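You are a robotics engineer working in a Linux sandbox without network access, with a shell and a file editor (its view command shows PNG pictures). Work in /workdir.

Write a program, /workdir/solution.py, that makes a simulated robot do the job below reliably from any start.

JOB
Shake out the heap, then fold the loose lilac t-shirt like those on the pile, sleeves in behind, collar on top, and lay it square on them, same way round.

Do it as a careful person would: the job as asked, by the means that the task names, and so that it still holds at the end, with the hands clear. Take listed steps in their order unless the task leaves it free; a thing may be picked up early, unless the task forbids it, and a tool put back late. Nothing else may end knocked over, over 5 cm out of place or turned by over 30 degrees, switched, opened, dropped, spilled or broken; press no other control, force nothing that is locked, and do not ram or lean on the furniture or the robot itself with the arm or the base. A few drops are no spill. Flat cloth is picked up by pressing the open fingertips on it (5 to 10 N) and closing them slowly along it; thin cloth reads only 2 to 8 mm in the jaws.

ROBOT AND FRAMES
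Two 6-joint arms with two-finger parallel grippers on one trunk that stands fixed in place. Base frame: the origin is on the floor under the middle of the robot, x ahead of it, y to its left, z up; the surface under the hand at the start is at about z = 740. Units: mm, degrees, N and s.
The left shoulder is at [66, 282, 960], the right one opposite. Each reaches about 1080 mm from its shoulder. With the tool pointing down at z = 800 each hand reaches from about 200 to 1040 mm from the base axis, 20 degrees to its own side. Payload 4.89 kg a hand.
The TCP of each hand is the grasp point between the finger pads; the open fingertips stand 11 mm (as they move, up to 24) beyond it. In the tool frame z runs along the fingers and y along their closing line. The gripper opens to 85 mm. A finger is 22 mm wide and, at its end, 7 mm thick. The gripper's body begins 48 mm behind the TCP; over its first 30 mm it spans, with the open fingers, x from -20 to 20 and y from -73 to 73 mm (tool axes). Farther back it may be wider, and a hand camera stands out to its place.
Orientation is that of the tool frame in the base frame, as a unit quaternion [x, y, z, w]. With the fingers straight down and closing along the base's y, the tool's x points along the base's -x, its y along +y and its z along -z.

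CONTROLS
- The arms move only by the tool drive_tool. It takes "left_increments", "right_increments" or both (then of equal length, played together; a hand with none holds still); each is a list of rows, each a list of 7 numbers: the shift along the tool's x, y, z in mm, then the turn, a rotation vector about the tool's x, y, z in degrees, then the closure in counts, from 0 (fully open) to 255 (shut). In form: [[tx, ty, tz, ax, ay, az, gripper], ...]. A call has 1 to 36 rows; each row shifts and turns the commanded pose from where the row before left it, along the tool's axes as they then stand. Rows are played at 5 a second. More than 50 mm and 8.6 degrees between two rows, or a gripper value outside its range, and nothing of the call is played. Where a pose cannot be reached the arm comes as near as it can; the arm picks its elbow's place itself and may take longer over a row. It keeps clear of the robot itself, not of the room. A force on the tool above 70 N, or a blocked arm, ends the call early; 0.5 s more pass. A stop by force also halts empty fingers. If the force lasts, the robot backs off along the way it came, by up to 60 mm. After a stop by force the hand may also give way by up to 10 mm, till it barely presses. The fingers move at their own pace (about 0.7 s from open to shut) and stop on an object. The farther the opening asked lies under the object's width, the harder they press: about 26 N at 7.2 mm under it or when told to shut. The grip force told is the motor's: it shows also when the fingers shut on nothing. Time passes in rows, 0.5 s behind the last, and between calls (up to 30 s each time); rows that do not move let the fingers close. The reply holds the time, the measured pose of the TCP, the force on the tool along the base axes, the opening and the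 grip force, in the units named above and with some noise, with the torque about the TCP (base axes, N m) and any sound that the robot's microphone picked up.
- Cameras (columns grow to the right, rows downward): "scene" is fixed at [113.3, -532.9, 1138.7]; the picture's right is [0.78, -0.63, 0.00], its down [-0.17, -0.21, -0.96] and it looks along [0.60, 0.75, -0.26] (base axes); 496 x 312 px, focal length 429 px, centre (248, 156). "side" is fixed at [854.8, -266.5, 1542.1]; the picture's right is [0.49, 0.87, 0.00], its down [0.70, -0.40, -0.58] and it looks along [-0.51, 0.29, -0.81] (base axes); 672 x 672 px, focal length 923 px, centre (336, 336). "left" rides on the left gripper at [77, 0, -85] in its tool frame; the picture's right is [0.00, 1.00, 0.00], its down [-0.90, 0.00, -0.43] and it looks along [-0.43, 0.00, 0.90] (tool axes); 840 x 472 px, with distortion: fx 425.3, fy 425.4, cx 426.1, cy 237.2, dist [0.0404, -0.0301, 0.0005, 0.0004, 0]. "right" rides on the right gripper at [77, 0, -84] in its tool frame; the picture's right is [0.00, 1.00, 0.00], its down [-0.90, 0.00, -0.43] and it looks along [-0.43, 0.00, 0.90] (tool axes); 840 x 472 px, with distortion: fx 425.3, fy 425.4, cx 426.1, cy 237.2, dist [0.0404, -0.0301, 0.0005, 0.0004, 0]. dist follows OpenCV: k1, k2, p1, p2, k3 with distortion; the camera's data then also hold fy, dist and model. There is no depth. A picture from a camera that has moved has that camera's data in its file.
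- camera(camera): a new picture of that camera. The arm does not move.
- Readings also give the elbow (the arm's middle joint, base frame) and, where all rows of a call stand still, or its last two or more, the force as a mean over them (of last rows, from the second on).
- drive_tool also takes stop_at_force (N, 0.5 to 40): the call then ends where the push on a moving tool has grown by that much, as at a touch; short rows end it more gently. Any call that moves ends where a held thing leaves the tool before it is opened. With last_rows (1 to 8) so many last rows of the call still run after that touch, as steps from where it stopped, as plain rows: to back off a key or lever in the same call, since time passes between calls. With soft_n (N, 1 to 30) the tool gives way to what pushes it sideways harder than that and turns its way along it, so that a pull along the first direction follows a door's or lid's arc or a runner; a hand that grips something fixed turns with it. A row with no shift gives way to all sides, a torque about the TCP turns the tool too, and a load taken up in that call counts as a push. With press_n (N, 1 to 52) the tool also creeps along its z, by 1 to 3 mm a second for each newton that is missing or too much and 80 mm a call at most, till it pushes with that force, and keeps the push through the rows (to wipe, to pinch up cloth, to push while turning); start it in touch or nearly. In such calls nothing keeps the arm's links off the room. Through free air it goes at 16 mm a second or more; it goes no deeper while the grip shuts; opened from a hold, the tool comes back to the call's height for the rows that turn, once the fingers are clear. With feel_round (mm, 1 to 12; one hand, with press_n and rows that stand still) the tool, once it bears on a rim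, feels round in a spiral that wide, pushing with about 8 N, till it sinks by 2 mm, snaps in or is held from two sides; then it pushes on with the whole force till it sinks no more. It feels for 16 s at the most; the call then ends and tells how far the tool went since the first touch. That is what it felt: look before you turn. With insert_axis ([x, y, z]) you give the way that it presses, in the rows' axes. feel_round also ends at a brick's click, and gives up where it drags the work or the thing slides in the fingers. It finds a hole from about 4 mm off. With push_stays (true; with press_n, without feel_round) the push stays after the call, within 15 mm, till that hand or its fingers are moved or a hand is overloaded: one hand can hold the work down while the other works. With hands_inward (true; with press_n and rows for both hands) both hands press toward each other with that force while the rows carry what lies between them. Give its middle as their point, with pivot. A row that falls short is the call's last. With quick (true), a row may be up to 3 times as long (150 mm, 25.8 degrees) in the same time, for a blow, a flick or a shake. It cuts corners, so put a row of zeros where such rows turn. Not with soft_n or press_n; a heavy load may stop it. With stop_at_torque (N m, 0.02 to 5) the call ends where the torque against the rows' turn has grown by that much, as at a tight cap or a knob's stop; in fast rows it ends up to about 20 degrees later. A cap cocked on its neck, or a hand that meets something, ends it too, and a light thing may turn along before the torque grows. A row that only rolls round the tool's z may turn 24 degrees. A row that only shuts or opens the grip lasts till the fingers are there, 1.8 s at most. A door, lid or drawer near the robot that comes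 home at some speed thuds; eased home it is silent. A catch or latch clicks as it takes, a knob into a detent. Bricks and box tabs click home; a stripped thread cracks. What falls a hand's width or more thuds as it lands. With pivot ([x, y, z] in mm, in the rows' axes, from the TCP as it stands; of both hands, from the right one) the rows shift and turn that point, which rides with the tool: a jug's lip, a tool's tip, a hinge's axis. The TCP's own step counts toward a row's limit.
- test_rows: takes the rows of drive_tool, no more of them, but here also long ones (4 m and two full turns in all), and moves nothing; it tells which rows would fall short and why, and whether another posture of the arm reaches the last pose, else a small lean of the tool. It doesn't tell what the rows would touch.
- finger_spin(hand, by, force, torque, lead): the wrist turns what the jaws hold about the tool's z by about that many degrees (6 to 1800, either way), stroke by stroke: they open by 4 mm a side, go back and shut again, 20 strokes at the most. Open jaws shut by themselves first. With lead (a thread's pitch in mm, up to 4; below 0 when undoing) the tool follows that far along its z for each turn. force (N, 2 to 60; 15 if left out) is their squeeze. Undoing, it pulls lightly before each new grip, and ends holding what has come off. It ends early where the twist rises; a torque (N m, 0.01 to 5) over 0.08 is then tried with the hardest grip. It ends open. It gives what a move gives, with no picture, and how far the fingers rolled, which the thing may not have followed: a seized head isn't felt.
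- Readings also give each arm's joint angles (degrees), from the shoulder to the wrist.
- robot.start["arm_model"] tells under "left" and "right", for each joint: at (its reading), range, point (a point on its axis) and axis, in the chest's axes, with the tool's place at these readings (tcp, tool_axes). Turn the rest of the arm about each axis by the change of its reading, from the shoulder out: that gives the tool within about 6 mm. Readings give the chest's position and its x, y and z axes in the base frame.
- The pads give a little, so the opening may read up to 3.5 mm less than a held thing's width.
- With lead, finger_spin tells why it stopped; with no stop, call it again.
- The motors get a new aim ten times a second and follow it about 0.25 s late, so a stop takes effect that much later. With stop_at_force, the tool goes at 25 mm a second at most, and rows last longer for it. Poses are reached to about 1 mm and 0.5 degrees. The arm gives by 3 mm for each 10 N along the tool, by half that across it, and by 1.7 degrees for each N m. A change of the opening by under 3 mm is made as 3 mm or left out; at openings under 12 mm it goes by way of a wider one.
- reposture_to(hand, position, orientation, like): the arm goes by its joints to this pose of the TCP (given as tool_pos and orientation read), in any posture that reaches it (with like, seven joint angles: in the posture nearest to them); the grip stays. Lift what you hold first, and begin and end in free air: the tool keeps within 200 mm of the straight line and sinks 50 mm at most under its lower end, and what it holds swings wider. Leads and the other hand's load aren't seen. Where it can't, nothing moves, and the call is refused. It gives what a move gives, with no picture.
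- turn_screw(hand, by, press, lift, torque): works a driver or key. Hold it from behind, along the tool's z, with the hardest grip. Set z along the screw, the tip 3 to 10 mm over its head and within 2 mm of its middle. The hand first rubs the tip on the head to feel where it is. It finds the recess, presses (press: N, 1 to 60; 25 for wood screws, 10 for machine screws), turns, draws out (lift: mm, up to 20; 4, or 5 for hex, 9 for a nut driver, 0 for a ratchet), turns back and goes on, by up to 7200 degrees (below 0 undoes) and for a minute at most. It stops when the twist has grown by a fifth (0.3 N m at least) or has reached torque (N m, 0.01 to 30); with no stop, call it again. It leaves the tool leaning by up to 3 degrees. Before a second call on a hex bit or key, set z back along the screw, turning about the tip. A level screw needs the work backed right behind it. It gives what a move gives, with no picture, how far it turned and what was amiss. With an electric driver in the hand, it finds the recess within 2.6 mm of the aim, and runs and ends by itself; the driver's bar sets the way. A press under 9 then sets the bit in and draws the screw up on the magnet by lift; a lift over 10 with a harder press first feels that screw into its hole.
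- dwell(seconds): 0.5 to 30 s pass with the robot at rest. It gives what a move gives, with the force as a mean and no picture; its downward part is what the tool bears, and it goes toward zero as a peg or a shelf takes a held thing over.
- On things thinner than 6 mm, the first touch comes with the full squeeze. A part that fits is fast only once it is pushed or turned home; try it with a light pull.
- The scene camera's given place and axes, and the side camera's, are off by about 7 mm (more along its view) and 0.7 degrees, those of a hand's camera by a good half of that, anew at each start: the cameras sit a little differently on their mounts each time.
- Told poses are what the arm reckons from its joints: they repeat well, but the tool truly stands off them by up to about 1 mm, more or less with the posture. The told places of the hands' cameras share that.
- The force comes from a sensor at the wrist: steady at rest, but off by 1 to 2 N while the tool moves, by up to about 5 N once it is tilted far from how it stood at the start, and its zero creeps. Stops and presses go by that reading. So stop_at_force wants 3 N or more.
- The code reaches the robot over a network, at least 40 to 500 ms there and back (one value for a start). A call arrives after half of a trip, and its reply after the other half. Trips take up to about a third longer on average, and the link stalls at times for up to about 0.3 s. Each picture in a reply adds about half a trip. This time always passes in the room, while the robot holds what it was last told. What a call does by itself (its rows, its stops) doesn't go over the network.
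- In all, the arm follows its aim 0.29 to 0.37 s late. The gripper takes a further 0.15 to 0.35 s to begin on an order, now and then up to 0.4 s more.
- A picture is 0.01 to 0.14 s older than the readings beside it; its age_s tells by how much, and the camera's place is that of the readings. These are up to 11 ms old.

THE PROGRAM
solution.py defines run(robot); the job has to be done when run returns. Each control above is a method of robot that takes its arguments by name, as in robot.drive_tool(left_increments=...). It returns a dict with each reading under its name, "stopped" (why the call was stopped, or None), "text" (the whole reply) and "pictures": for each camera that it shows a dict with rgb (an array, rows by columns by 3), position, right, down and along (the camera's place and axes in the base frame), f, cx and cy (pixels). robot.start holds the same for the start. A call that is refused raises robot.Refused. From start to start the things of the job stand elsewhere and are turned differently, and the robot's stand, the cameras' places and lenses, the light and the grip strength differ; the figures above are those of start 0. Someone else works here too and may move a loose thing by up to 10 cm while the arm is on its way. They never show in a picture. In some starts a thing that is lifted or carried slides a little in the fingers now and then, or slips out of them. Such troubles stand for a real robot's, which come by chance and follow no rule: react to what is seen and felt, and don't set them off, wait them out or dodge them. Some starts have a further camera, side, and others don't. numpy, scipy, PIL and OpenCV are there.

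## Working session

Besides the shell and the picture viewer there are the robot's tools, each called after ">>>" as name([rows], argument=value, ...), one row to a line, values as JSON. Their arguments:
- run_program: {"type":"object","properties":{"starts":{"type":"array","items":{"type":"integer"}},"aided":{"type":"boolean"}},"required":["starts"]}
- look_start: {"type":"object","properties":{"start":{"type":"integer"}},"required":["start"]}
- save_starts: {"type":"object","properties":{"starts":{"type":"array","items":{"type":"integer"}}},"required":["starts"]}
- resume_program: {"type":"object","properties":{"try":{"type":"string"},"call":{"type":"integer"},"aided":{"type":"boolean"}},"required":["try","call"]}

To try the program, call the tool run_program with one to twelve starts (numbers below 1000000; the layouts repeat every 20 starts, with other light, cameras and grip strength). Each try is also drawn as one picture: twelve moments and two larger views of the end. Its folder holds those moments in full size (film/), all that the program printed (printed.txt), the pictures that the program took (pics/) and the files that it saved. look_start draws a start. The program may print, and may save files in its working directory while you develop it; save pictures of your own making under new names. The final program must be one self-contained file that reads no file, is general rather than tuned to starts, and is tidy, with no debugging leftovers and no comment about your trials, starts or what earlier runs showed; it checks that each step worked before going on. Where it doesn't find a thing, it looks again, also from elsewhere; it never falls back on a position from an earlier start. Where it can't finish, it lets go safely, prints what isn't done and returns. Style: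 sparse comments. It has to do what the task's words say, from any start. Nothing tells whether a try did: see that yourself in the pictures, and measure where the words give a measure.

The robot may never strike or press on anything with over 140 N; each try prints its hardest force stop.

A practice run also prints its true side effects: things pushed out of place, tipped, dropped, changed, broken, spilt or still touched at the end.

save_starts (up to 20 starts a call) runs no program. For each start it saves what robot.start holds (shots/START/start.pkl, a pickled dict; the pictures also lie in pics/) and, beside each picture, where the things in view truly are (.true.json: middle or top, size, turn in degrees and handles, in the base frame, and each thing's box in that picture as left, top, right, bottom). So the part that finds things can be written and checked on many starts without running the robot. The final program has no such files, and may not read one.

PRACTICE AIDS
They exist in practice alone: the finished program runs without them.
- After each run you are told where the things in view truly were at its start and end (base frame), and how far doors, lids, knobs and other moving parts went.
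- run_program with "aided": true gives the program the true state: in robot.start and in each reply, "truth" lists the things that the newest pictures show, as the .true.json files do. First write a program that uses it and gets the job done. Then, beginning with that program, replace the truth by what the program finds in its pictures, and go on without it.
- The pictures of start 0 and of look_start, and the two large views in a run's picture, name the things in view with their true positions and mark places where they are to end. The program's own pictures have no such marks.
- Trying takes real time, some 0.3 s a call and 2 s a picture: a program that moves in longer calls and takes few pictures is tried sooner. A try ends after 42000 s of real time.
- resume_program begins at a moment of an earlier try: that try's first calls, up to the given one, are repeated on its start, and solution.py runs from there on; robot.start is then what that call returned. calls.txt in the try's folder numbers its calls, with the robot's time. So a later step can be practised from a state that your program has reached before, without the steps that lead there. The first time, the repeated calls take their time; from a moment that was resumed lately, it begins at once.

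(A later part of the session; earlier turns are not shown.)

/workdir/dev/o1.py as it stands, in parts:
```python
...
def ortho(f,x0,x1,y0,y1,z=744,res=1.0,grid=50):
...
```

```bash
cd /workdir; ls runs; ls runs/013_start5 runs/013_start5/pics | head -120; cat runs/013_start5/printed.txt | cut -c1-420
```

```text
002_start0
003_start0
004_start1
004_start10
004_start12
004_start13
004_start16
004_start17
004_start18
004_start2
004_start3
004_start5
004_start7
004_start9
005_start0
005_start13
005_start15
005_start19
005_start4
005_start7
006_start0
007_start0
007_start1
007_start13
007_start16
007_start4
007_start7
008_start0
008_start1
008_start13
008_start16
008_start4
008_start7
009_start0
010_start13
011_start0
011_start1
011_start13
011_start16
011_start4
011_start7
012_start16
013_start0
013_start12
013_start13
013_start5
013_start7
013_start9
014_start0
014_start1
014_start13
014_start4
014_start5
014_start9
015_start9
runs/013_start5:
calls.txt
film
film.png
pics
printed.txt
solution.py

runs/013_start5/pics:
000_left.json
000_left.png
000_right.json
000_right.png
000_scene.json
000_scene.png
000_side.json
000_side.png
002_left.json
002_left.png
003_right.json
003_right.png
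006_left.json
006_left.png
007_right.json
007_right.png
020_left.json
020_left.png
039_left.json
039_left.png
040_right.json
040_right.png
043_left.json
043_left.png
044_right.json
044_right.png
062_left.json
062_left.png
064_right.json
064_right.png
066_left.json
066_left.png
067_right.json
067_right.png
083_left.json
083_left.png
084_right.json
084_right.png
087_left.json
087_left.png
088_right.json
088_right.png
099_left.json
099_left.png
100_right.json
100_right.png
102_right.json
102_right.png
103_left.json
103_left.png
114_left.json
114_left.png
115_right.json
115_right.png
117_left.json
117_left.png
118_right.json
118_right.png
124_left.json
124_left.png
130_left.json
130_left.png
131_right.json
131_right.png
134_left.json
134_left.png
135_right.json
135_right.png
141_scene.json
141_scene.png
143_scene.json
143_scene.png
146_left.json
146_left.png
147_scene.json
147_scene.png
key 7746 {'longer': 6, 'grip_kind': 'fold', 'grip_opening': 46}
6 t5 r20 survey | truth [[406, 44, 744], [510, 71, 742], [419, -73, 752], [431, 112, 741]] neck [609.0, 21.0, 745.0] open 0.12 top 884.0
6 t5 r20 corners [(408 34 119) (434 -91 102) (589 -42 112) (655 111 112) (586 168 123) (413 120 136)] 0
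6 t5 r20 tip [434. -92.]
9 t13 r268 pressed {r:0.3} | r [448. -72. 739.] gap 56.4 grip 0 F [ 0. -0.1 1.2]
10 t15 r414 pressed {r:0.3} | r [448. -72. 738.] gap 56.8 grip 2 F [-1.2 -0.7 6.6]
11 t18 r571 pinched | r [448. -72. 743.] gap 6.4 grip 18 F [-0.3 1.1 5.7]
15 t32 r1701 trail [ 605.5 -109.3] 730 | truth [[627, -113, 742], [597, -295, 763], [516, -539, 1043], [540, -251, 741]] neck [487.0, -503.0, 774.0] open 0.2 top 1076.0
18 t39 r2377 pressed {l:-0.1} | l [ 610. -130. 739.] gap 46.8 grip 1 F [-0.3 0.3 6.8] r [ 533. -537. 1049.] gap 6.0 grip 18 F [-0.5 0. -0.4]
19 t42 r2700 pinched | l [ 611. -130. 742.] gap 4.0 grip 30 F [0.9 0.2 5.7] r [ 533. -537. 1049.] gap 6.0 grip 18 F [-0.4 0. -0.6]
21 t48 r3315 taut 672 0.35
22 t50 r3494 taut 704 0.55
23 t52 r3635 taut 736 0.8
24 t53 r3753 taut 768 2.05
30 t68 r4787 survey | truth [[356, 201, 742], [583, -94, 742], [338, -572, 752], [731, -80, 741]] neck [603.0, -420.0, 742.0] open 0.6 top 778.0
30 t68 r4787 corners [(348 -589 50) (565 -486 126) (674 -381 128) (742 -65 110) (647 -34 118) (353 207 82) (301 -453 124)] 0
32 t73 r4800 shift left [0. 6.]
33 t73 r4804 shift right [-2. 12.]
35 t79 r4945 pressed {l:-0.3 r:-0.4} | l [725. -69. 740.] gap 46.8 grip 1 F [-0.8 0.2 6.4] r [ 343. -558. 738.] gap 46.8 grip 1 F [-0.8 1.7 7.7]
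36 t85 r5346 pinched | l [725. -69. 742.] gap 4.4 grip 5 F [-0.6 0.8 5.9] r [ 342. -557. 740.] gap 3.6 grip 30 F [0.7 0.3 3.7]
38 t90 r5625 taut 628 2.22e-16
39 t92 r5695 taut 660 0.3
40 t94 r5782 taut 692 1.35
41 t95 r5858 taut 724 3.95
47 t109 r6390 survey | truth [[827, 79, 742], [829, -397, 743], [331, -525, 754], [359, 154, 748]] neck [438.0, -199.0, 759.0] open 0.75 top 775.0
47 t109 r6390 corners [(327 -531 70) (426 -478 124) (833 -397 101) (836 66 93) (438 107 107) (354 173 64)] 1
49 t113 r6399 shift left [-4. 10.]
50 t113 r6402 shift right [0. 8.]
52 t118 r6497 pressed {l:0.8 r:1.3} | l [820. 63. 740.] gap 46.8 grip 2 F [-0.8 0.3 5.8] r [ 820. -376. 740.] gap 46.4 grip 2 F [-1.3 0. 5.8]
53 t120 r6577 pinched | l [820. 62. 742.] gap 2.4 grip 30 F [-1.9 -0.1 7.4] r [ 820. -375. 743.] gap 3.2 grip 30 F [-0.8 -0.1 5.7]
55 t125 r6768 taut 432 0.35
56 t127 r6839 taut 464 1.4
57 t129 r6932 taut 496 4.05
58 t132 r7087 hem hold 470 | truth [[827, 79, 742], [829, -397, 743], [331, -525, 754], [359, 154, 748]] neck [438.0, -199.0, 759.0] open 0.75 top 775.0
63 t145 r7596 survey | truth [[926, 154, 742], [942, -325, 747], [379, -363, 741], [365, 136, 741]] neck [281.0, -122.0, 742.0] open 0.91 top 769.0
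63 t145 r7596 flat [ 270.9 -120.4] 2.39 666 0.019 [-61. 209. 299. 282. 264. 239. 239. 238. 238. 237. 239. 238.] [ -91. -231. -304. -280. -261. -237. -238. -238. -239. -237. -238. -242.]
65 t150 r7607 shift left [-8. 2.]
66 t150 r7610 shift right [ 6. 12.]
68 t154 r7744 pressed {l:0.6 r:1.1} | l [897. 133. 747.] gap 41.6 grip 0 F [-1.5 -0.8 1.4] r [376. 182. 749.] gap 42.4 grip 0 F [-1.6 -0.2 3.8]
69 t157 r7846 pressed {l:0.6 r:1.1} | l [898. 133. 746.] gap 42.0 grip 0 F [-1.3 -0.8 3.7] r [376. 183. 749.] gap 42.4 grip 1 F [-1.6 -1.2 5.5]
70 t159 r7945 pinched | l [898. 133. 747.] gap 2.4 grip 30 F [-1.6 -1.2 5.5] r [377. 182. 750.] gap 3.6 grip 30 F [-0.5 -0.9 5.9]
76 t171 r8478 survey | truth [[935, -17, 764], [945, -294, 748], [390, -356, 741], [368, -66, 757]] neck [283.0, -115.0, 742.0] open 0.7 top 779.0
76 t171 r8478 half 23.5 [121.4 127.5] [ 79. 145. 143. 144. 144. 149. 149. 150. 150. 149. 149. 144.] [ -81. -209. -296. -274. -251. -221. -220. -216. -213. -209. -208. -210.]
78 t176 r8489 shift right [6. 8.]
79 t176 r8492 shift left [2. 0.]
81 t182 r8653 pressed {r:0.3 l:1} | l [ 395. -387. 748.] gap 42.4 grip 1 F [-0.9 -0.7 5.3] r [ 928. -281. 748.] gap 41.6 grip 0 F [-1.3 0.4 0.8]
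82 t184 r8784 pressed {r:0.3 l:1} | l [ 395. -388. 748.] gap 42.4 grip 1 F [-1.2 -0.3 5.5] r [ 929. -282. 747.] gap 42.0 grip 0 F [-2.4 0.7 4.6]
83 t186 r8886 pinched | l [ 396. -387. 750.] gap 2.4 grip 30 F [ 0.9 -0.6 6.8] r [ 929. -281. 748.] gap 3.2 grip 30 F [-1.8 1.1 6. ]
89 t196 r9309 survey | truth [[935, -19, 760], [942, -196, 767], [380, -213, 755], [369, -70, 757]] neck [283.0, -116.0, 742.0] open 0.54 top 779.0
89 t196 r9309 strip left 62 6.15 [-62. 140. 137. 137. 137. 139. 141. 142. 144. 146. 148. 148.] [ -86. -128. -134. -137. -139. -141. -143. -143. -144. -144. -140. -132.]
91 t201 r9320 shift left [-4. 6.]
92 t201 r9324 shift right [0. 6.]
94 t206 r9454 pressed {l:-0.1 r:0} | l [299. 7. 741.] gap 48.4 grip 1 F [-0.9 0.8 5. ] r [ 307. -220. 741.] gap 48.8 grip 0 F [-0.6 0.1 5.5]
95 t209 r9754 pinched | l [299. 6. 744.] gap 5.2 grip 30 F [0.4 0.1 5.8] r [ 307. -219. 744.] gap 4.4 grip 30 F [0.7 1.5 5.5]
97 t212 r9994 across 671 29.3 450 491 | l [ 351. 9. 1118.] gap 4.8 grip 29 F [-0.2 -0.4 -0.7] r [ 357. -219. 1118.] gap 4.0 grip 30 F [-0.5 0.6 -0.7]
103 t224 r10771 survey | truth [[743, -34, 749], [753, -196, 743], [658, -214, 750], [654, -25, 749]] neck [796.0, -108.0, 743.0] open 0.29 top 790.0
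103 t224 r10771 packet 352 24.8 {l:[356.8 124. ] r:[ 310.8 -126. ]} [ 85. 143. 147. 149. 149. 149. 137. 97.] [ -93. -141. -147. -149. -149. -149. -145. -107.] 0.106
105 t229 r10784 shift left [-2. 10.]
106 t229 r10787 shift right [2. 4.]
108 t235 r11154 pressed {l:0 r:-0.4} | l [467. 17. 745.] gap 46.4 grip 0 F [-0.9 0.7 4.3] r [ 470. -224. 746.] gap 46.0 grip 1 F [-1.3 0. 4.3]
109 t237 r11350 pinched | l [467. 16. 746.] gap 2.0 grip 30 F [-1.3 0.6 7.2] r [ 470. -225. 750.] gap 6.4 grip 30 F [ 0.3 -1.5 12.7]
110 t244 r11796 hanging 0 | l [ 653. 543. 1135.] gap 1.6 grip 31 F [-0.3 -0.4 -0.3] r [ 670. 301. 1132.] gap 5.6 grip 30 F [-1.7 -0.8 0.5]
112 t249 r12072 scene
116 t255 r12357 inspect | truth [[596, 592, 748], [614, 324, 785], [583, 332, 786], [576, 575, 782]] neck [679.0, 382.0, 768.0] open 0.34 top 819.0 corners [[319.0, 522.0, 785.0], [327.0, 255.0, 795.0], [647.0, 246.0, 791.0], [630.0, 618.0, 777.0]] centre [496.0, 412.0, 790.0]
116 t255 r12357 scene
```

```bash
cd /workdir/dev; ls; cat o1.py mont.py; cat g1.py; cat caps.py; cat r2.py
```

```text
a_motion.py
b_vision.py
b_vision_007.py
c1.py
c2.py
c_job.py
c_job_007.py
c_job_011.py
c_job_013.py
caps.py
cloth.py
d_debug.py
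dbg.py
e_var.py
f1.py
f2.py
f3.py
f4.py
g1.py
g2.py
go.py
h.py
heaps
jit.py
k1.py
k2.py
k3.py
keys.py
kin.py
lib.py
m.png
m_a.png
m_b.png
m_left.png
m_right.png
m_scene.png
m_side.png
mk.sh
mock.py
mock0.py
mont.py
o1.py
o2.py
o3.py
o4.py
o5.py
old_motion.py
p1.py
p2.py
p3.py
p4.py
piletex.png
r1.py
r2.py
sol.py
st.py
summ.py
t1.py
t2.py
t3.py
t4.py
t5.py
util.py
v1.py
v2.py
v3.py
v4.py
v5.py
w1.py
w2.py
x1.py
import sys, json, numpy as np, cv2
exec(open('a_motion.py').read()); exec(open('b_vision.py').read())
def load(f):
    j=json.load(open(f[:-4]+'.json')); j={k:(np.array(v,float) if isinstance(v,list) else v) for k,v in j.items()}
    j['rgb']=cv2.imread(f)[...,::-1]; return j
def ortho(f,x0,x1,y0,y1,z=744,res=1.0,grid=50):
    p=load(f)
    X,Y=np.meshgrid(np.arange(x1,x0,-res),np.arange(y1,y0,-res),indexing='ij')
    uv=project(p,np.dstack([X,Y,np.full(X.shape,z)])).astype(np.float32)
    im=cv2.remap(np.ascontiguousarray(p['rgb'][...,::-1]),uv[...,0],uv[...,1],cv2.INTER_CUBIC)
    if grid:
      for x in range(int(np.ceil(x0/grid))*grid,int(x1),grid):
        r=min(int((x1-x)/res),im.shape[0]-1); im[r,::4]=(0,200,255); cv2.putText(im,str(x),(0,r-2),0,0.35,(0,0,200),1)
      for y in range(int(np.ceil(y0/grid))*grid,int(y1),grid):
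        c=min(int((y1-y)/res),im.shape[1]-1); im[::4,c]=(0,200,255); cv2.putText(im,str(y),(c+1,10),0,0.35,(0,0,200),1)
    return im
if __name__=='__main__':
    R='/workdir/runs/007_start'
    rows=[]
    for s,fs in (('0',['082','096','111']),('13',['084','098','110'])):
        rows.append(np.hstack([ortho(R+s+'/pics/'+f+'_right.png',210,960,-370,330,res=1.1) for f in fs]))
    cv2.imwrite('m.png',np.vstack(rows))
import cv2, numpy as np, sys
def mont(files,cols,w,out,labels=None):
    ims=[]
    for k,f in enumerate(files):
        im=cv2.imread(f) if isinstance(f,str) else f
        if im is None: im=np.zeros((100,100,3),np.uint8)
        im=cv2.resize(im,(w,int(im.shape[0]*w/im.shape[1])),interpolation=cv2.INTER_AREA)
        cv2.putText(im,labels[k] if labels else str(k),(4,16),0,0.5,(0,255,255),1)
        ims.append(im)
    h=max(i.shape[0] for i in ims)
    rows=(len(ims)+cols-1)//cols
    M=np.zeros((rows*h,cols*w,3),np.uint8)
    for k,im in enumerate(ims):
        M[(k//cols)*h:(k//cols)*h+im.shape[0],(k%cols)*w:(k%cols+1)*w]=im
    cv2.imwrite(out,M)
if __name__=='__main__':
    import os
    out,cols,w=sys.argv[1],int(sys.argv[2]),int(sys.argv[3])
    fs=sys.argv[4:]
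    mont(fs,cols,w,out,['/'.join(f.split('/')[-3::2]) for f in fs])
import sys, os, time
sys.path.insert(0,'/workdir/dev')
import mock, numpy as np
from go import load
seed=int(sys.argv[1]); up=int(sys.argv[2])
out=f'/tmp/mock/'+os.environ.get('O','a'); t=time.time()
near=mock.NEAR[seed%20]
pc,pa=mock.pile_of(seed%20); y=min(-60,pc[1]-200-352); print('pile',pc,np.degrees(pa),y)
r=mock.Robot(seed,out,flat=((near+50,y),0,up)); os.chdir(out)
m=load('/workdir/dev/sol.py')
init=m.Job.__init__
def ini(self,robot):
    init(self,robot); self.middle=y
m.Job.__init__=ini
for a in sys.argv[3:]:
    k,v=a.split('='); setattr(m.Job,k,eval(v))
nt=m.Job.note; tops=[]
def note(self,*w):
    if w[0] in ('survey','inspect'): tops.append(r.top(None)[:,90:] if w[0]=='survey' else r.top(None)[:,:570])
    if w[0] not in ('pressed','pinched','taut','corners','survey'): nt(self,*w)
    if w[0]==os.environ.get('F'): r.fine=2
    if w[0]=='setback': raise m.Quit()
m.Job.note=note
m.run(r)
if os.environ.get('F'): r.sheet('/workdir/dev/m_%s.png'%os.environ['O'])
import cv2; cv2.imwrite('tops.png',np.hstack([cv2.resize(t,None,fx=.55,fy=.55,interpolation=cv2.INTER_AREA) for t in tops[1:]])[...,::-1]); r.top('end.png'); print('END',seed,'sim',round(r.t),'awake',round(r.awake),'real',round(time.time()-t),'warnings',len(r.warn))
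import numpy as np, json
from scipy.spatial.transform import Rotation as Rot
SIDE={'left':1,'right':-1}
def caps(h,p,R):
    """p = TCP. capsules as (a,b,r,name)"""
    b=np.array([60,420*SIDE[h],960.]); z=R[:,2]; w=p-242*z; d=w-b; r=np.hypot(*d[:2])
    a=np.arctan2(d[1],d[0])+SIDE[h]*np.arcsin(min(1,127/r)); u=np.array([np.cos(a),np.sin(a),0]); n=np.array([-u[1],u[0],0])
    e=np.cross(z,n); e/=np.linalg.norm(e); w2=w-100*e; i=-SIDE[h]*n; w1=w2-127*i; x,y=(w1-b)@u,w1[2]-960; D=min(np.hypot(x,y),816.9)
    t=np.arctan2(y,x)+np.arccos((425**2+D*D-392**2)/(2*425*D)); el=b+425*(np.cos(t)*u+[0,0,np.sin(t)])
    up=(el-b)/425; fo=(w1-el)/392
    return [(b+38*i,b+158*i,60,'sh'),(b+138*i,b+138*i+400*up,50,'upper'),(el+27*i,el+147*i,55,'elbow'),(el+7*i+10*fo,el+7*i+390*fo,38,'fore'),
      (w1-13*i,w1+127*i,40,'w1'),(w2-20*e,w,40,'w2'),(w-20*z,w+100*z,40,'w3'),(w+100*z,p-85*z,40,'body'),
      (p-60*z+45*R[:,1],p-60*z-45*R[:,1],22,'knuckle'),(p-40*z,p+12*z,14,'finger'),(p+R@[77,0,-85],p+R@[30,0,-130],22,'cam')]
def balls(C):
    out=[];names=[]
    for a,b,r,nm in C:
        for t in np.linspace(0,1,2+int(np.linalg.norm(b-a)/15)): out.append([*(a+(b-a)*t),r]); names.append(nm)
    return np.array(out),names
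def gap(L,R):
    (A,na),(B,nb)=balls(caps('left',*L)),balls(caps('right',*R))
    d=np.linalg.norm(A[:,None,:3]-B[None,:,:3],axis=2)-A[:,3:]-B[:,3]; i,j=np.unravel_index(d.argmin(),d.shape)
    return round(d.min()),na[i],nb[j]
def pose(run,f):
    j=json.load(open(f'/workdir/runs/{run}/pics/{f}.json')); r,d,a=[np.array(j[k]) for k in ('right','down','along')]
    z=0.902*a-0.431*d; x=-0.431*a-0.902*d
    return np.array(j['position'])-77*x+85*z,np.array([x,r,z]).T
if __name__=='__main__':
    print('16 blocked',gap(pose('011_start16','085_left'),pose('011_start16','086_right')),gap(pose('011_start16','092_left'),pose('011_start16','093_right')))
    for run,l,r,dz in (('007_start0','084_left','085_right',0),('007_start0','101_left','100_right',0),('007_start13','087_left','088_right',0),('007_start13','101_left','100_right',0),('007_start4','116_left','117_right',0),('007_start4','130_left','129_right',0),('007_start7','180_left','181_right',0)):
        L,R=pose(run,l),pose(run,r); low=lambda P:(P[0]-[0,0,P[0][2]+24*P[1][2,2]-744],P[1])
        print(run,l,L[0].round(),R[0].round(),gap(L,R),gap(low(L),low(R)))
def elbow_gap(L,R):
    (A,na),(B,nb)=balls(caps('left',*L)),balls(caps('right',*R)); na,nb=np.array(na),np.array(nb)
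    d=np.linalg.norm(A[:,None,:3]-B[None,:,:3],axis=2)-A[:,3:]-B[:,3]
    ka,kb=~np.isin(na,['sh','upper']),~np.isin(nb,['sh','upper'])
    return round(d[ka][:,kb].min())
import sys; exec(open('a_motion.py').read())
import mock, caps
def pose(h,p,yaw,lean):
    r=orientation(*posture(h,p,yaw,lean)); return p-r.apply(FINGERTIP),r.as_matrix()
for k in range(20):
    pc,pa=mock.pile_of(k); f=Frame(pc,np.degrees(pa)); f=Frame(f.point(-182),f.angle); s='%2d near %d y %d a %3d |'%(k,*f.origin,f.angle)
    for off in (90,115):
        land=365
        while best_tilt('right',at(f.point(land,-off),385))[1]<4: land-=4
        s+=' short%d %3d'%(off,365-land)
    for off,lean in ((90,0),(90,25),(105,0),(105,25)):
        g=[]
        for a,z in ((land,385),(300,320),(200,220),(100,110),(30,58)):
            P=[pose(h,at(f.point(a,SIDE[h]*off),z),f.angle-90*SIDE[h],lean*(h=='right')) for h in HANDS]
            g.append((caps.gap(*P)[0],caps.elbow_gap(*P)))
        g=np.array(g); s+=' | %d/%d gap %3d@%d el %3d'%(off,lean,g[:,0].min(),g[:,0].argmin(),g[:,1].min())
    s+=' | L tilt %d %d R %d'%(*best_tilt('left',at(f.point(30,90),58)),best_tilt('right',at(f.point(30,-90),58))[0])
    print(s)
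for off in (80,90,105):
    f=Frame((465,-70),0)
    print(off,[np.round(caps.gap(*[pose(h,at(f.point(a,SIDE[h]*off),z),-90*SIDE[h],0) for h in HANDS])[0]) for a,z in ((0,5),(0,130),(250,400))])
f=Frame((324,485),-3.5)
print('blocked case',caps.gap(pose('left',at((332,617),342),-90,0),pose('right',at((316,353),342),90,0)),caps.elbow_gap(pose('left',at((332,617),342),-90,0),pose('right',at((316,353),342),90,0)))
```

View /workdir/runs/013_start5/film.png

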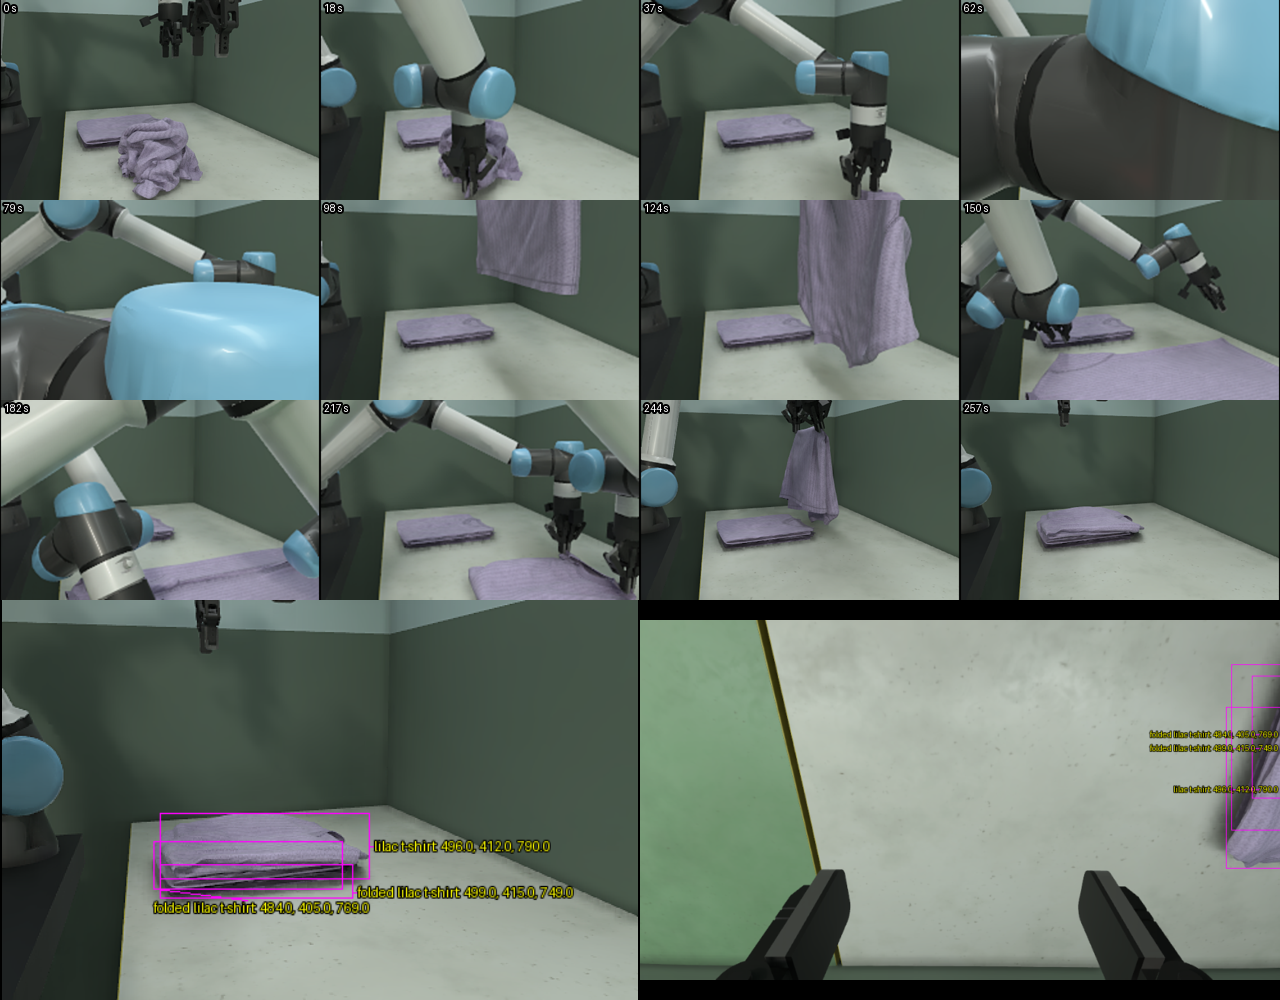

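```bash
cd /workdir/dev; python3 - <<'E'
exec(open('o1.py').read().split("if __name__")[0])
R='/workdir/runs/013_start5/pics/'
ims=[ortho(R+'115_right.png',230,1000,-370,130,z=748,res=1.1),ortho(R+'131_right.png',230,1000,-370,130,z=758,res=1.1),ortho(R+'146_left.png',130,900,150,650,z=795,res=1.1)]
cv2.imwrite('m.png',np.hstack(ims))
E
```

```text
(no output)
```

View /workdir/dev/m.png

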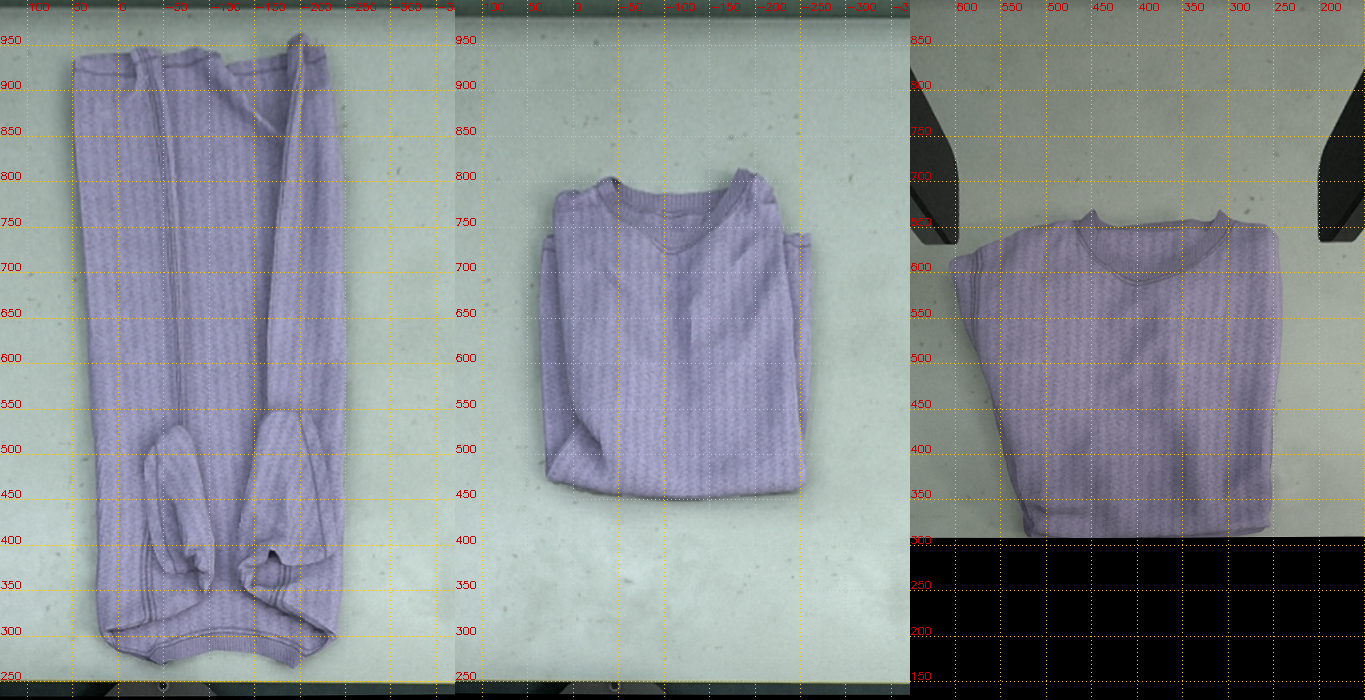

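```bash
cd /workdir; for s in 7 12 13; do echo == $s; grep -v "pressed\|taut\|shift" runs/013_start$s/printed.txt | cut -c1-330; done; ls runs/013_start7/pics | grep png | tr '\n' ' '
```

```text
== 7
key 9015 {'longer': 6, 'grip_kind': 'fold', 'grip_opening': 40}
6 t6 r21 survey | truth [[660, 65, 744], [556, 39, 742], [647, 183, 752], [635, -2, 741]] neck [457.0, 89.0, 745.0] open 0.12 top 884.0
6 t6 r21 corners [(460 50 137) (532 -35 129) (695 17 120) (640 193 105) (479 150 106)] 0
6 t6 r21 tip [630. 202.]
10 t15 r435 pinched | r [623. 183. 743.] gap 6.4 grip 20 F [1.2 1.1 7.4]
14 t29 r1469 trail [556.5 -26.9] 807 | truth [[564, -25, 756], [493, -278, 764], [597, -535, 1057], [592, -240, 741]] neck [548.0, -559.0, 770.0] open 0.23 top 1076.0
18 t37 r2225 pinched | l [557. -49. 741.] gap 4.4 grip 27 F [ 0.4 -0.1 6.7] r [ 582. -541. 1052.] gap 6.4 grip 19 F [ 0.3 0.4 -0.2]
   REFUSED 23 the controller broke the call off; the robot may have moved
28 t59 r4002 survey | truth [[381, 287, 749], [666, -51, 744], [332, -508, 759], [769, -12, 741]] neck [641.0, -360.0, 742.0] open 0.59 top 780.0
28 t59 r4002 corners [(334 -520 67) (599 -425 130) (707 -320 126) (776 5 106) (671 34 112) (383 277 48)] 0
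28 t59 r4002 tip [382. 278.]
   STOP 33 stopped in row 1 (right hand): the held thing left the tool; the commanded pose is now the measured one
34 t70 r4202 pinched | r [388. 255. 741.] gap 3.9 grip 28 F [ 0.1 -0.2 4.5]
38 t82 r4989 trail [498.5 -12.3] 828 | truth [[609, -526, 1066], [638, -466, 742], [494, -11, 749], [545, -393, 741]] neck [497.0, -143.0, 742.0] open 0.25 top 1080.0
42 t93 r5669 pinched | l [507. -31. 743.] gap 6.0 grip 11 F [ 1.5 -1.1 6.5] r [ 583. -540. 1050.] gap 3.7 grip 28 F [0.4 0.2 0.6]
51 t113 r6556 survey | truth [[379, -437, 780], [661, -187, 762], [370, 268, 744], [747, -236, 741]] neck [650.0, 110.0, 742.0] open 0.57 top 782.0
51 t113 r6556 corners [(376 -497 75) (661 -287 119) (751 -262 99) (708 65 123) (609 174 127) (374 269 86)] 0
57 t128 r7057 pinched | l [377. 252. 741.] gap 5.3 grip 27 F [ 0.8 -0.7 5.5] r [ 738. -249. 743.] gap 4.4 grip 5 F [-0.6 -0.5 4.8]
68 t152 r8241 survey | truth [[885, -319, 742], [848, 158, 742], [383, 280, 744], [411, -410, 746]] neck [489.0, -53.0, 746.0] open 0.72 top 770.0
68 t152 r8241 corners [(398 -436 56) (483 -368 112) (882 -315 95) (852 153 101) (388 277 65)] 1
74 t163 r8536 pinched | l [838. 144. 742.] gap 3.2 grip 28 F [ 1.2 -1.6 5. ] r [ 868. -304. 743.] gap 3.9 grip 27 F [-0.1 0.6 6.7]
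79 t174 r9050 hem hold 470 | truth [[885, -319, 742], [848, 158, 742], [383, 280, 744], [411, -410, 746]] neck [489.0, -53.0, 746.0] open 0.72 top 770.0
84 t186 r9420 survey | truth [[983, -272, 742], [990, 214, 742], [414, 243, 741], [436, -283, 741]] neck [322.0, -19.0, 742.0] open 0.91 top 766.0
84 t186 r9420 flat [315.8 -27.2] 0.227 676 0.101 [ 84. 226. 310. 284. 257. 239. 237. 239. 240. 240. 240. 240.] [ -66. -188. -298. -288. -275. -239. -239. -237. -238. -240. -240. -250.]
84 t186 r9420 corners [(314 -84 135) (434 -322 109) (992 -272 91) (986 211 95) (433 281 99) (310 47 134)] 1
90 t196 r9693 pinched | l [974. 198. 743.] gap 3.2 grip 28 F [-0.6 -3.7 6.7] r [ 973. -251. 745.] gap 2.8 grip 28 F [0.7 4.4 6.2]
   TEXT 94 right hand out of reach, approached as far as the arm can: row 4 (row 4: the arm would meet the other arm; short by 21.0 mm and 0.0 degrees)
   TEXT 95 right hand out of reach, approached as far as the arm can: row 2 (row 2: the arm would meet the other arm; short by 9.0 mm and 0.0 degrees)
98 t212 r10557 survey | truth [[388, 60, 773], [756, 64, 748], [839, -176, 741], [343, -201, 741]] neck [581.0, -113.0, 742.0] open 0.51 top 789.0
104 t224 r11147 pinched | l [368. 85. 745.] gap 4.8 grip 28 F [ 1.3 -1.1 6.6] r [780. 93. 743.] gap 4.4 grip 28 F [ 0.4 -0.6 5.3]
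108 t234 r11779 hem hold 438 | truth [[388, 60, 773], [756, 64, 748], [839, -176, 741], [343, -201, 741]] neck [581.0, -113.0, 742.0] open 0.51 top 789.0
113 t248 r12256 survey | truth [[961, 181, 758], [956, -223, 753], [499, -281, 754], [489, 227, 754]] neck [389.0, -52.0, 742.0] open 0.84 top 780.0
113 t248 r12256 flat [380.4 -50.5] 2.69 621 0.018 [ 78. 201. 296. 292. 265. 238. 239. 238. 237. 237. 242.] [ -87. -222. -298. -279. -260. -241. -240. -238. -237. -236. -233.]
113 t248 r12256 corners [(379 -129 131) (509 -341 113) (1009 -240 116) (1010 221 80) (497 261 109) (374 20 134)] 1
QUIT
== 12
key 8415 {'longer': -6, 'grip_opening': 58, 'grip_inset': 24, 'drop': 22, 'press_open': 3, 'flip_sweep': 0}
6 t5 r19 survey | truth [[660, 65, 744], [556, 39, 742], [647, 183, 752], [635, -2, 741]] neck [457.0, 89.0, 745.0] open 0.12 top 884.0
6 t5 r19 corners [(458 46 135) (530 -38 128) (693 12 120) (634 196 103) (476 147 106)] 0
6 t5 r19 tip [630. 200.]
11 t20 r855 pinched | r [619. 179. 742.] gap 6.4 grip 14 F [0.5 0.1 6.3]
15 t34 r1936 trail [519.9 -32.9] 804 | truth [[523, -31, 756], [595, -380, 741], [594, -534, 1057], [536, -235, 741]] neck [569.0, -554.0, 770.0] open 0.22 top 1077.0
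19 t41 r2746 pinched | l [522. -53. 740.] gap 4.4 grip 31 F [-1.8 0. 7. ] r [ 578. -540. 1051.] gap 6.4 grip 14 F [-0.1 0.1 0.4]
   REFUSED 24 the controller broke the call off; the robot may have moved
29 t64 r4656 survey | truth [[376, 195, 751], [650, -140, 742], [356, -602, 770], [762, -89, 741]] neck [633.0, -441.0, 742.0] open 0.59 top 791.0
29 t64 r4656 corners [(365 -628 61) (589 -512 126) (698 -402 125) (765 -71 108) (653 -48 135) (372 190 43)] 0
29 t64 r4656 tip [372. 192.]
35 t78 r4777 pinched | r [379. 170. 740.] gap 3.6 grip 30 F [-0.4 -0.2 6.7]
39 t91 r5465 trail [600.6 -11.1] 823 | truth [[603, -525, 1064], [625, -416, 749], [599, -10, 754], [560, -312, 765]] neck [528.0, -213.0, 742.0] open 0.25 top 1077.0
43 t100 r5954 pinched | l [593. -31. 742.] gap 5.2 grip 31 F [ 0.4 -0.6 5.9] r [ 580. -538. 1051.] gap 3.6 grip 31 F [-0.5 0. 0.4]
52 t122 r6861 survey | truth [[379, -589, 747], [680, -259, 748], [411, 211, 753], [775, -319, 741]] neck [650.0, 33.0, 742.0] open 0.59 top 768.0
52 t122 r6861 corners [(370 -595 45) (648 -373 124) (777 -349 101) (705 -12 125) (609 94 128) (405 212 64)] 0
58 t135 r7394 pinched | l [404. 197. 740.] gap 5.2 grip 8 F [0.5 0. 4.3] r [ 762. -332. 742.] gap 4.0 grip 9 F [-1.5 -0.1 4.9]
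69 t159 r8470 survey | truth [[877, -391, 742], [821, 83, 742], [416, 131, 759], [408, -522, 747]] neck [480.0, -159.0, 746.0] open 0.72 top 779.0
69 t159 r8470 corners [(394 -550 46) (475 -466 115) (869 -392 97) (820 79 97) (411 138 69)] 1
75 t174 r8926 pinched | l [807. 70. 742.] gap 2.8 grip 30 F [-0.5 0.3 7.3] r [ 858. -378. 742.] gap 4.4 grip 11 F [-1.4 0.4 5.9]
80 t185 r9361 hem hold 470 | truth [[877, -391, 742], [821, 83, 742], [416, 131, 759], [408, -522, 747]] neck [480.0, -159.0, 746.0] open 0.72 top 779.0
85 t198 r9899 survey | truth [[980, -330, 742], [986, 155, 742], [412, 177, 741], [420, -319, 741]] neck [318.0, -80.0, 742.0] open 0.93 top 760.0
85 t198 r9899 flat [307.7 -85.9] -0.227 678 0.104 [ 83. 221. 307. 284. 260. 242. 240. 241. 241. 241. 239. 241.] [ -75. -193. -295. -282. -266. -242. -242. -239. -239. -241. -241. -247.]
85 t198 r9899 corners [(304 -154 132) (418 -378 110) (986 -334 89) (984 148 97) (425 219 105) (302 -13 133)] 1
91 t209 r10251 pinched | l [973. 133. 745.] gap 4.4 grip 31 F [ 0.1 -2.9 7.2] r [ 974. -315. 743.] gap 3.2 grip 31 F [-0.2 3. 5.8]
   TEXT 95 right hand out of reach, approached as far as the arm can: row 4 (row 4: the arm would meet the other arm; short by 21.0 mm and 0.0 degrees)
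   TEXT 96 right hand out of reach, approached as far as the arm can: row 2 (row 2: the arm would meet the other arm; short by 3.0 mm and 0.0 degrees)
99 t226 r11450 survey | truth [[424, 71, 745], [797, 122, 763], [832, -194, 741], [364, -223, 741]] neck [573.0, -95.0, 743.0] open 0.56 top 794.0
105 t239 r11970 pinched | l [386. 106. 742.] gap 4.0 grip 11 F [ 0.8 -0.7 6. ] r [819. 163. 748.] gap 6.4 grip 5 F [-1.5 0.1 6.1]
109 t250 r12504 hem hold 438 | truth [[424, 71, 745], [797, 122, 763], [832, -194, 741], [364, -223, 741]] neck [573.0, -95.0, 743.0] open 0.56 top 794.0
114 t264 r12886 survey | truth [[899, 110, 757], [918, -332, 757], [478, -287, 772], [612, 217, 753]] neck [426.0, 23.0, 742.0] open 0.75 top 786.0
114 t264 r12886 flat [401.9 -20.4] -6.24 592 0.0199 [-21. 152. 203. 252. 262. 247. 223. 232. 234. 233. 183.] [ -37. -210. -286. -275. -247. -226. -230. -233. -233. -234. -248.]
114 t264 r12886 corners [(469 -312 115) (943 -339 107) (1009 132 112) (713 198 125) (643 233 98) (425 91 120) (392 -49 129)] 0
QUIT
== 13
key 8114 {'longer': 0, 'grip_opening': 66, 'grip_inset': 30, 'drop': 35, 'final_sweep': 22}
6 t6 r21 survey | truth [[406, 44, 744], [510, 71, 742], [419, -73, 752], [431, 112, 741]] neck [609.0, 21.0, 745.0] open 0.12 top 884.0
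6 t6 r21 corners [(404 30 118) (432 -96 103) (586 -46 112) (650 103 113) (580 163 122) (410 115 137)] 0
6 t6 r21 tip [442. -90.]
11 t18 r516 pinched | r [453. -69. 743.] gap 6.8 grip 16 F [-0.4 0.5 8.2]
15 t32 r1643 trail [ 633.4 -116. ] 730 | truth [[637, -116, 750], [587, -336, 766], [509, -541, 1047], [528, -273, 741]] neck [464.0, -524.0, 783.0] open 0.21 top 1076.0
19 t41 r2569 pinched | l [ 632. -136. 742.] gap 4.6 grip 26 F [0. 0. 6.8] r [ 531. -539. 1051.] gap 6.5 grip 15 F [ 0.5 -0.2 -0.7]
   REFUSED 26 the controller broke the call off; the robot may have moved
31 t67 r4604 survey | truth [[347, 308, 757], [590, -20, 742], [339, -481, 754], [718, 10, 741]] neck [605.0, -328.0, 742.0] open 0.61 top 777.0
31 t67 r4604 corners [(356 -502 66) (560 -402 130) (671 -294 123) (732 20 120) (641 59 129) (338 303 59) (300 -371 124)] 0
37 t78 r4940 pinched | l [714. 11. 743.] gap 3.4 grip 26 F [ 0.4 -1.2 4.7] r [ 356. -476. 742.] gap 3.0 grip 25 F [-0.8 0.1 9.4]
48 t102 r5993 survey | truth [[834, 170, 748], [839, -289, 745], [350, -434, 769], [351, 247, 748]] neck [459.0, -102.0, 760.0] open 0.75 top 780.0
48 t102 r5993 corners [(349 -450 58) (439 -385 114) (847 -300 95) (846 162 75) (440 203 108) (349 261 50)] 1
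54 t113 r6184 pinched | l [832. 149. 743.] gap 2.3 grip 26 F [-1.2 0.6 6.2] r [ 836. -286. 743.] gap 2.3 grip 26 F [-1.5 0.7 5.9]
59 t124 r6630 hem hold 470 | truth [[834, 170, 748], [839, -289, 745], [350, -434, 769], [351, 247, 748]] neck [459.0, -102.0, 760.0] open 0.75 top 780.0
64 t137 r7027 survey | truth [[925, 232, 747], [931, -239, 747], [358, -284, 741], [395, 256, 746]] neck [270.0, -37.0, 742.0] open 0.93 top 776.0
64 t137 r7027 flat [260. -37.8] 1.3 669 0.0195 [-69. 206. 292. 301. 286. 238. 239. 237. 236. 237. 239. 242.] [ -89. -231. -306. -281. -259. -240. -239. -237. -236. -237. -239. -238.]
67 t141 r7040 moved
71 t147 r7059 survey | truth [[925, 232, 747], [931, -239, 747], [358, -284, 741], [395, 256, 746]] neck [270.0, -37.0, 742.0] open 0.93 top 776.0
71 t147 r7059 corners [(373 -340 105) (938 -252 105) (933 221 77) (380 269 124)] 1
77 t159 r7306 pinched | l [925. 212. 743.] gap 3.0 grip 26 F [-2.1 -4.3 7.5] r [ 921. -234. 743.] gap 3.4 grip 25 F [-0.4 2.1 6.9]
80 t167 r7810 hem hold 406 | truth [[925, 232, 747], [931, -239, 747], [358, -284, 741], [395, 256, 746]] neck [270.0, -37.0, 742.0] open 0.93 top 776.0
85 t181 r8280 survey | truth [[937, 210, 742], [935, -228, 745], [398, -307, 741], [398, 295, 747]] neck [280.0, -53.0, 743.0] open 0.94 top 767.0
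85 t181 r8280 flat [268.7 -57.6] 2.39 657 0.0228 [ 75. 216. 314. 346. 315. 242. 240. 240. 239. 239. 240. 240.] [ -89. -232. -313. -301. -298. -242. -241. -239. -238. -238. -241. -231.]
91 t192 r8547 pinched | l [901. 200. 748.] gap 2.3 grip 25 F [-1.6 -2.9 6.7] r [372. 243. 748.] gap 2.7 grip 26 F [ 1.7 -1.9 5.4]
97 t202 r8954 survey | truth [[923, 57, 776], [944, -201, 745], [409, -298, 741], [387, 49, 754]] neck [282.0, -45.0, 743.0] open 0.71 top 780.0
97 t202 r8954 half 20.3 [119.2 128.9] [ 87. 138. 140. 140. 139. 145. 148. 147. 147. 146. 146. 140.] [ -77. -202. -297. -293. -284. -226. -223. -219. -217. -212. -212. -205.]
104 t214 r9221 pinched | l [ 402. -335. 750.] gap 2.3 grip 26 F [ 1.1 -0.5 8. ] r [ 910. -220. 749.] gap 3.0 grip 25 F [-0.5 -1.6 7. ]
110 t223 r9687 survey | truth [[923, 48, 775], [945, -131, 766], [374, -136, 755], [387, 37, 754]] neck [279.0, -53.0, 742.0] open 0.54 top 780.0
110 t223 r9687 strip left 62 4 [ 91. 145. 143. 139. 139. 141. 144. 144. 146. 146. 145. 140.] [ -72. -134. -140. -141. -143. -145. -145. -145. -145. -145. -145. -149.]
117 t236 r10342 pinched | l [298. 52. 745.] gap 3.0 grip 26 F [ 0.6 -0.8 6.4] r [ 316. -179. 745.] gap 5.7 grip 16 F [-0.5 0.4 5.1]
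119 t239 r10554 across 672 41.6 470 482 | l [ 350. 57. 1098.] gap 3.0 grip 26 F [ 0. -0.7 -0.9] r [ 363. -177. 1099.] gap 5.3 grip 16 F [ 0.6 0.7 -1.1]
125 t249 r11302 survey | truth [[752, 20, 755], [758, -171, 754], [667, -163, 755], [637, 47, 753]] neck [775.0, -7.0, 742.0] open 0.29 top 786.0
125 t249 r11302 packet 348 10.5 {l:[330.6 131.5] r:[ 310.3 -130.5]} [145. 148. 147. 148. 150. 153. 158. 3.] [ -67. -146. -147. -149. -152. -153. -154. -91.] 0.0957
132 t265 r12057 pinched | l [739. 73. 748.] gap 9.1 grip 24 F [-0.2 0.4 9.9] r [ 729. -191. 744.] gap 6.8 grip 20 F [-0.9 0. 8.4]
134 t267 r12252 lifted left 302 134 44.2 230 0
135 t267 r12292 lifted right 285 -130 42.1 195 0
135 t267 r12292 scene
   STOP 137 stopped in row 21 (left hand): the arm was blocked (arm near the other arm); the commanded pose is now the measured one
   TEXT 137 left hand out of reach, approached as far as the arm can: row 21 (row 21: the arm would meet the other arm; short by 11.0 mm and 0.0 degrees)
   TEXT 137 right hand out of reach, approached as far as the arm can: row 21 (row 21: the arm would meet the other arm; short by 11.0 mm and 0.0 degrees)
   STOP 138 stopped in row 13 (left hand): the arm was blocked (arm near the other arm); the commanded pose is now the measured one
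139 t277 r12755 hanging {l:[260 134] r:[245 -130]} [-14. 2.] 0 | l [ 332. 617. 1082.] gap 8.7 grip 23 F [-0.5 0.4 -2.2] r [ 316. 353. 1082.] gap 6.8 grip 20 F [-0.3 -0.5 -0.2]
   TEXT 141 left hand out of reach, approached as far as the arm can: row 2 (row 2: the arm would meet the other arm; short by 5.0 mm and 0.0 degrees)
142 t283 r13027 scene
146 t289 r13191 inspect | truth [[632, 575, 801], [623, 388, 808], [498, 413, 788], [509, 602, 792]] neck [629.0, 550.0, 788.0] open 0.27 top 834.0 corners [[346.0, 645.0, 786.0], [351.0, 354.0, 802.0], [617.0, 349.0, 793.0], [635.0, 659.0, 803.0]] centre [487.0, 516.0, 795.0]
146 t289 r13191 scene
151 t301 r13452 inspect | truth [[647, 577, 782], [693, 416, 779], [547, 422, 801], [544, 605, 790]] neck [645.0, 549.0, 781.0] open 0.24 top 844.0 corners [[385.0, 633.0, 795.0], [467.0, 353.0, 809.0], [694.0, 390.0, 804.0], [698.0, 649.0, 760.0]] centre [539.0, 520.0, 796.0]
151 t301 r13452 scene
000_left.png 000_right.png 000_scene.png 000_side.png 002_left.png 003_right.png 006_left.png 007_right.png 018_left.png 036_left.png 037_right.png 050_left.png 066_left.png 067_right.png 070_left.png 071_right.png 088_left.png 089_right.png 092_left.png 093_right.png 107_left.png 108_right.png 110_left.png 111_right.png 123_left.png 124_right.png 127_left.png 128_right.png 141_left.png 142_right.png 
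```

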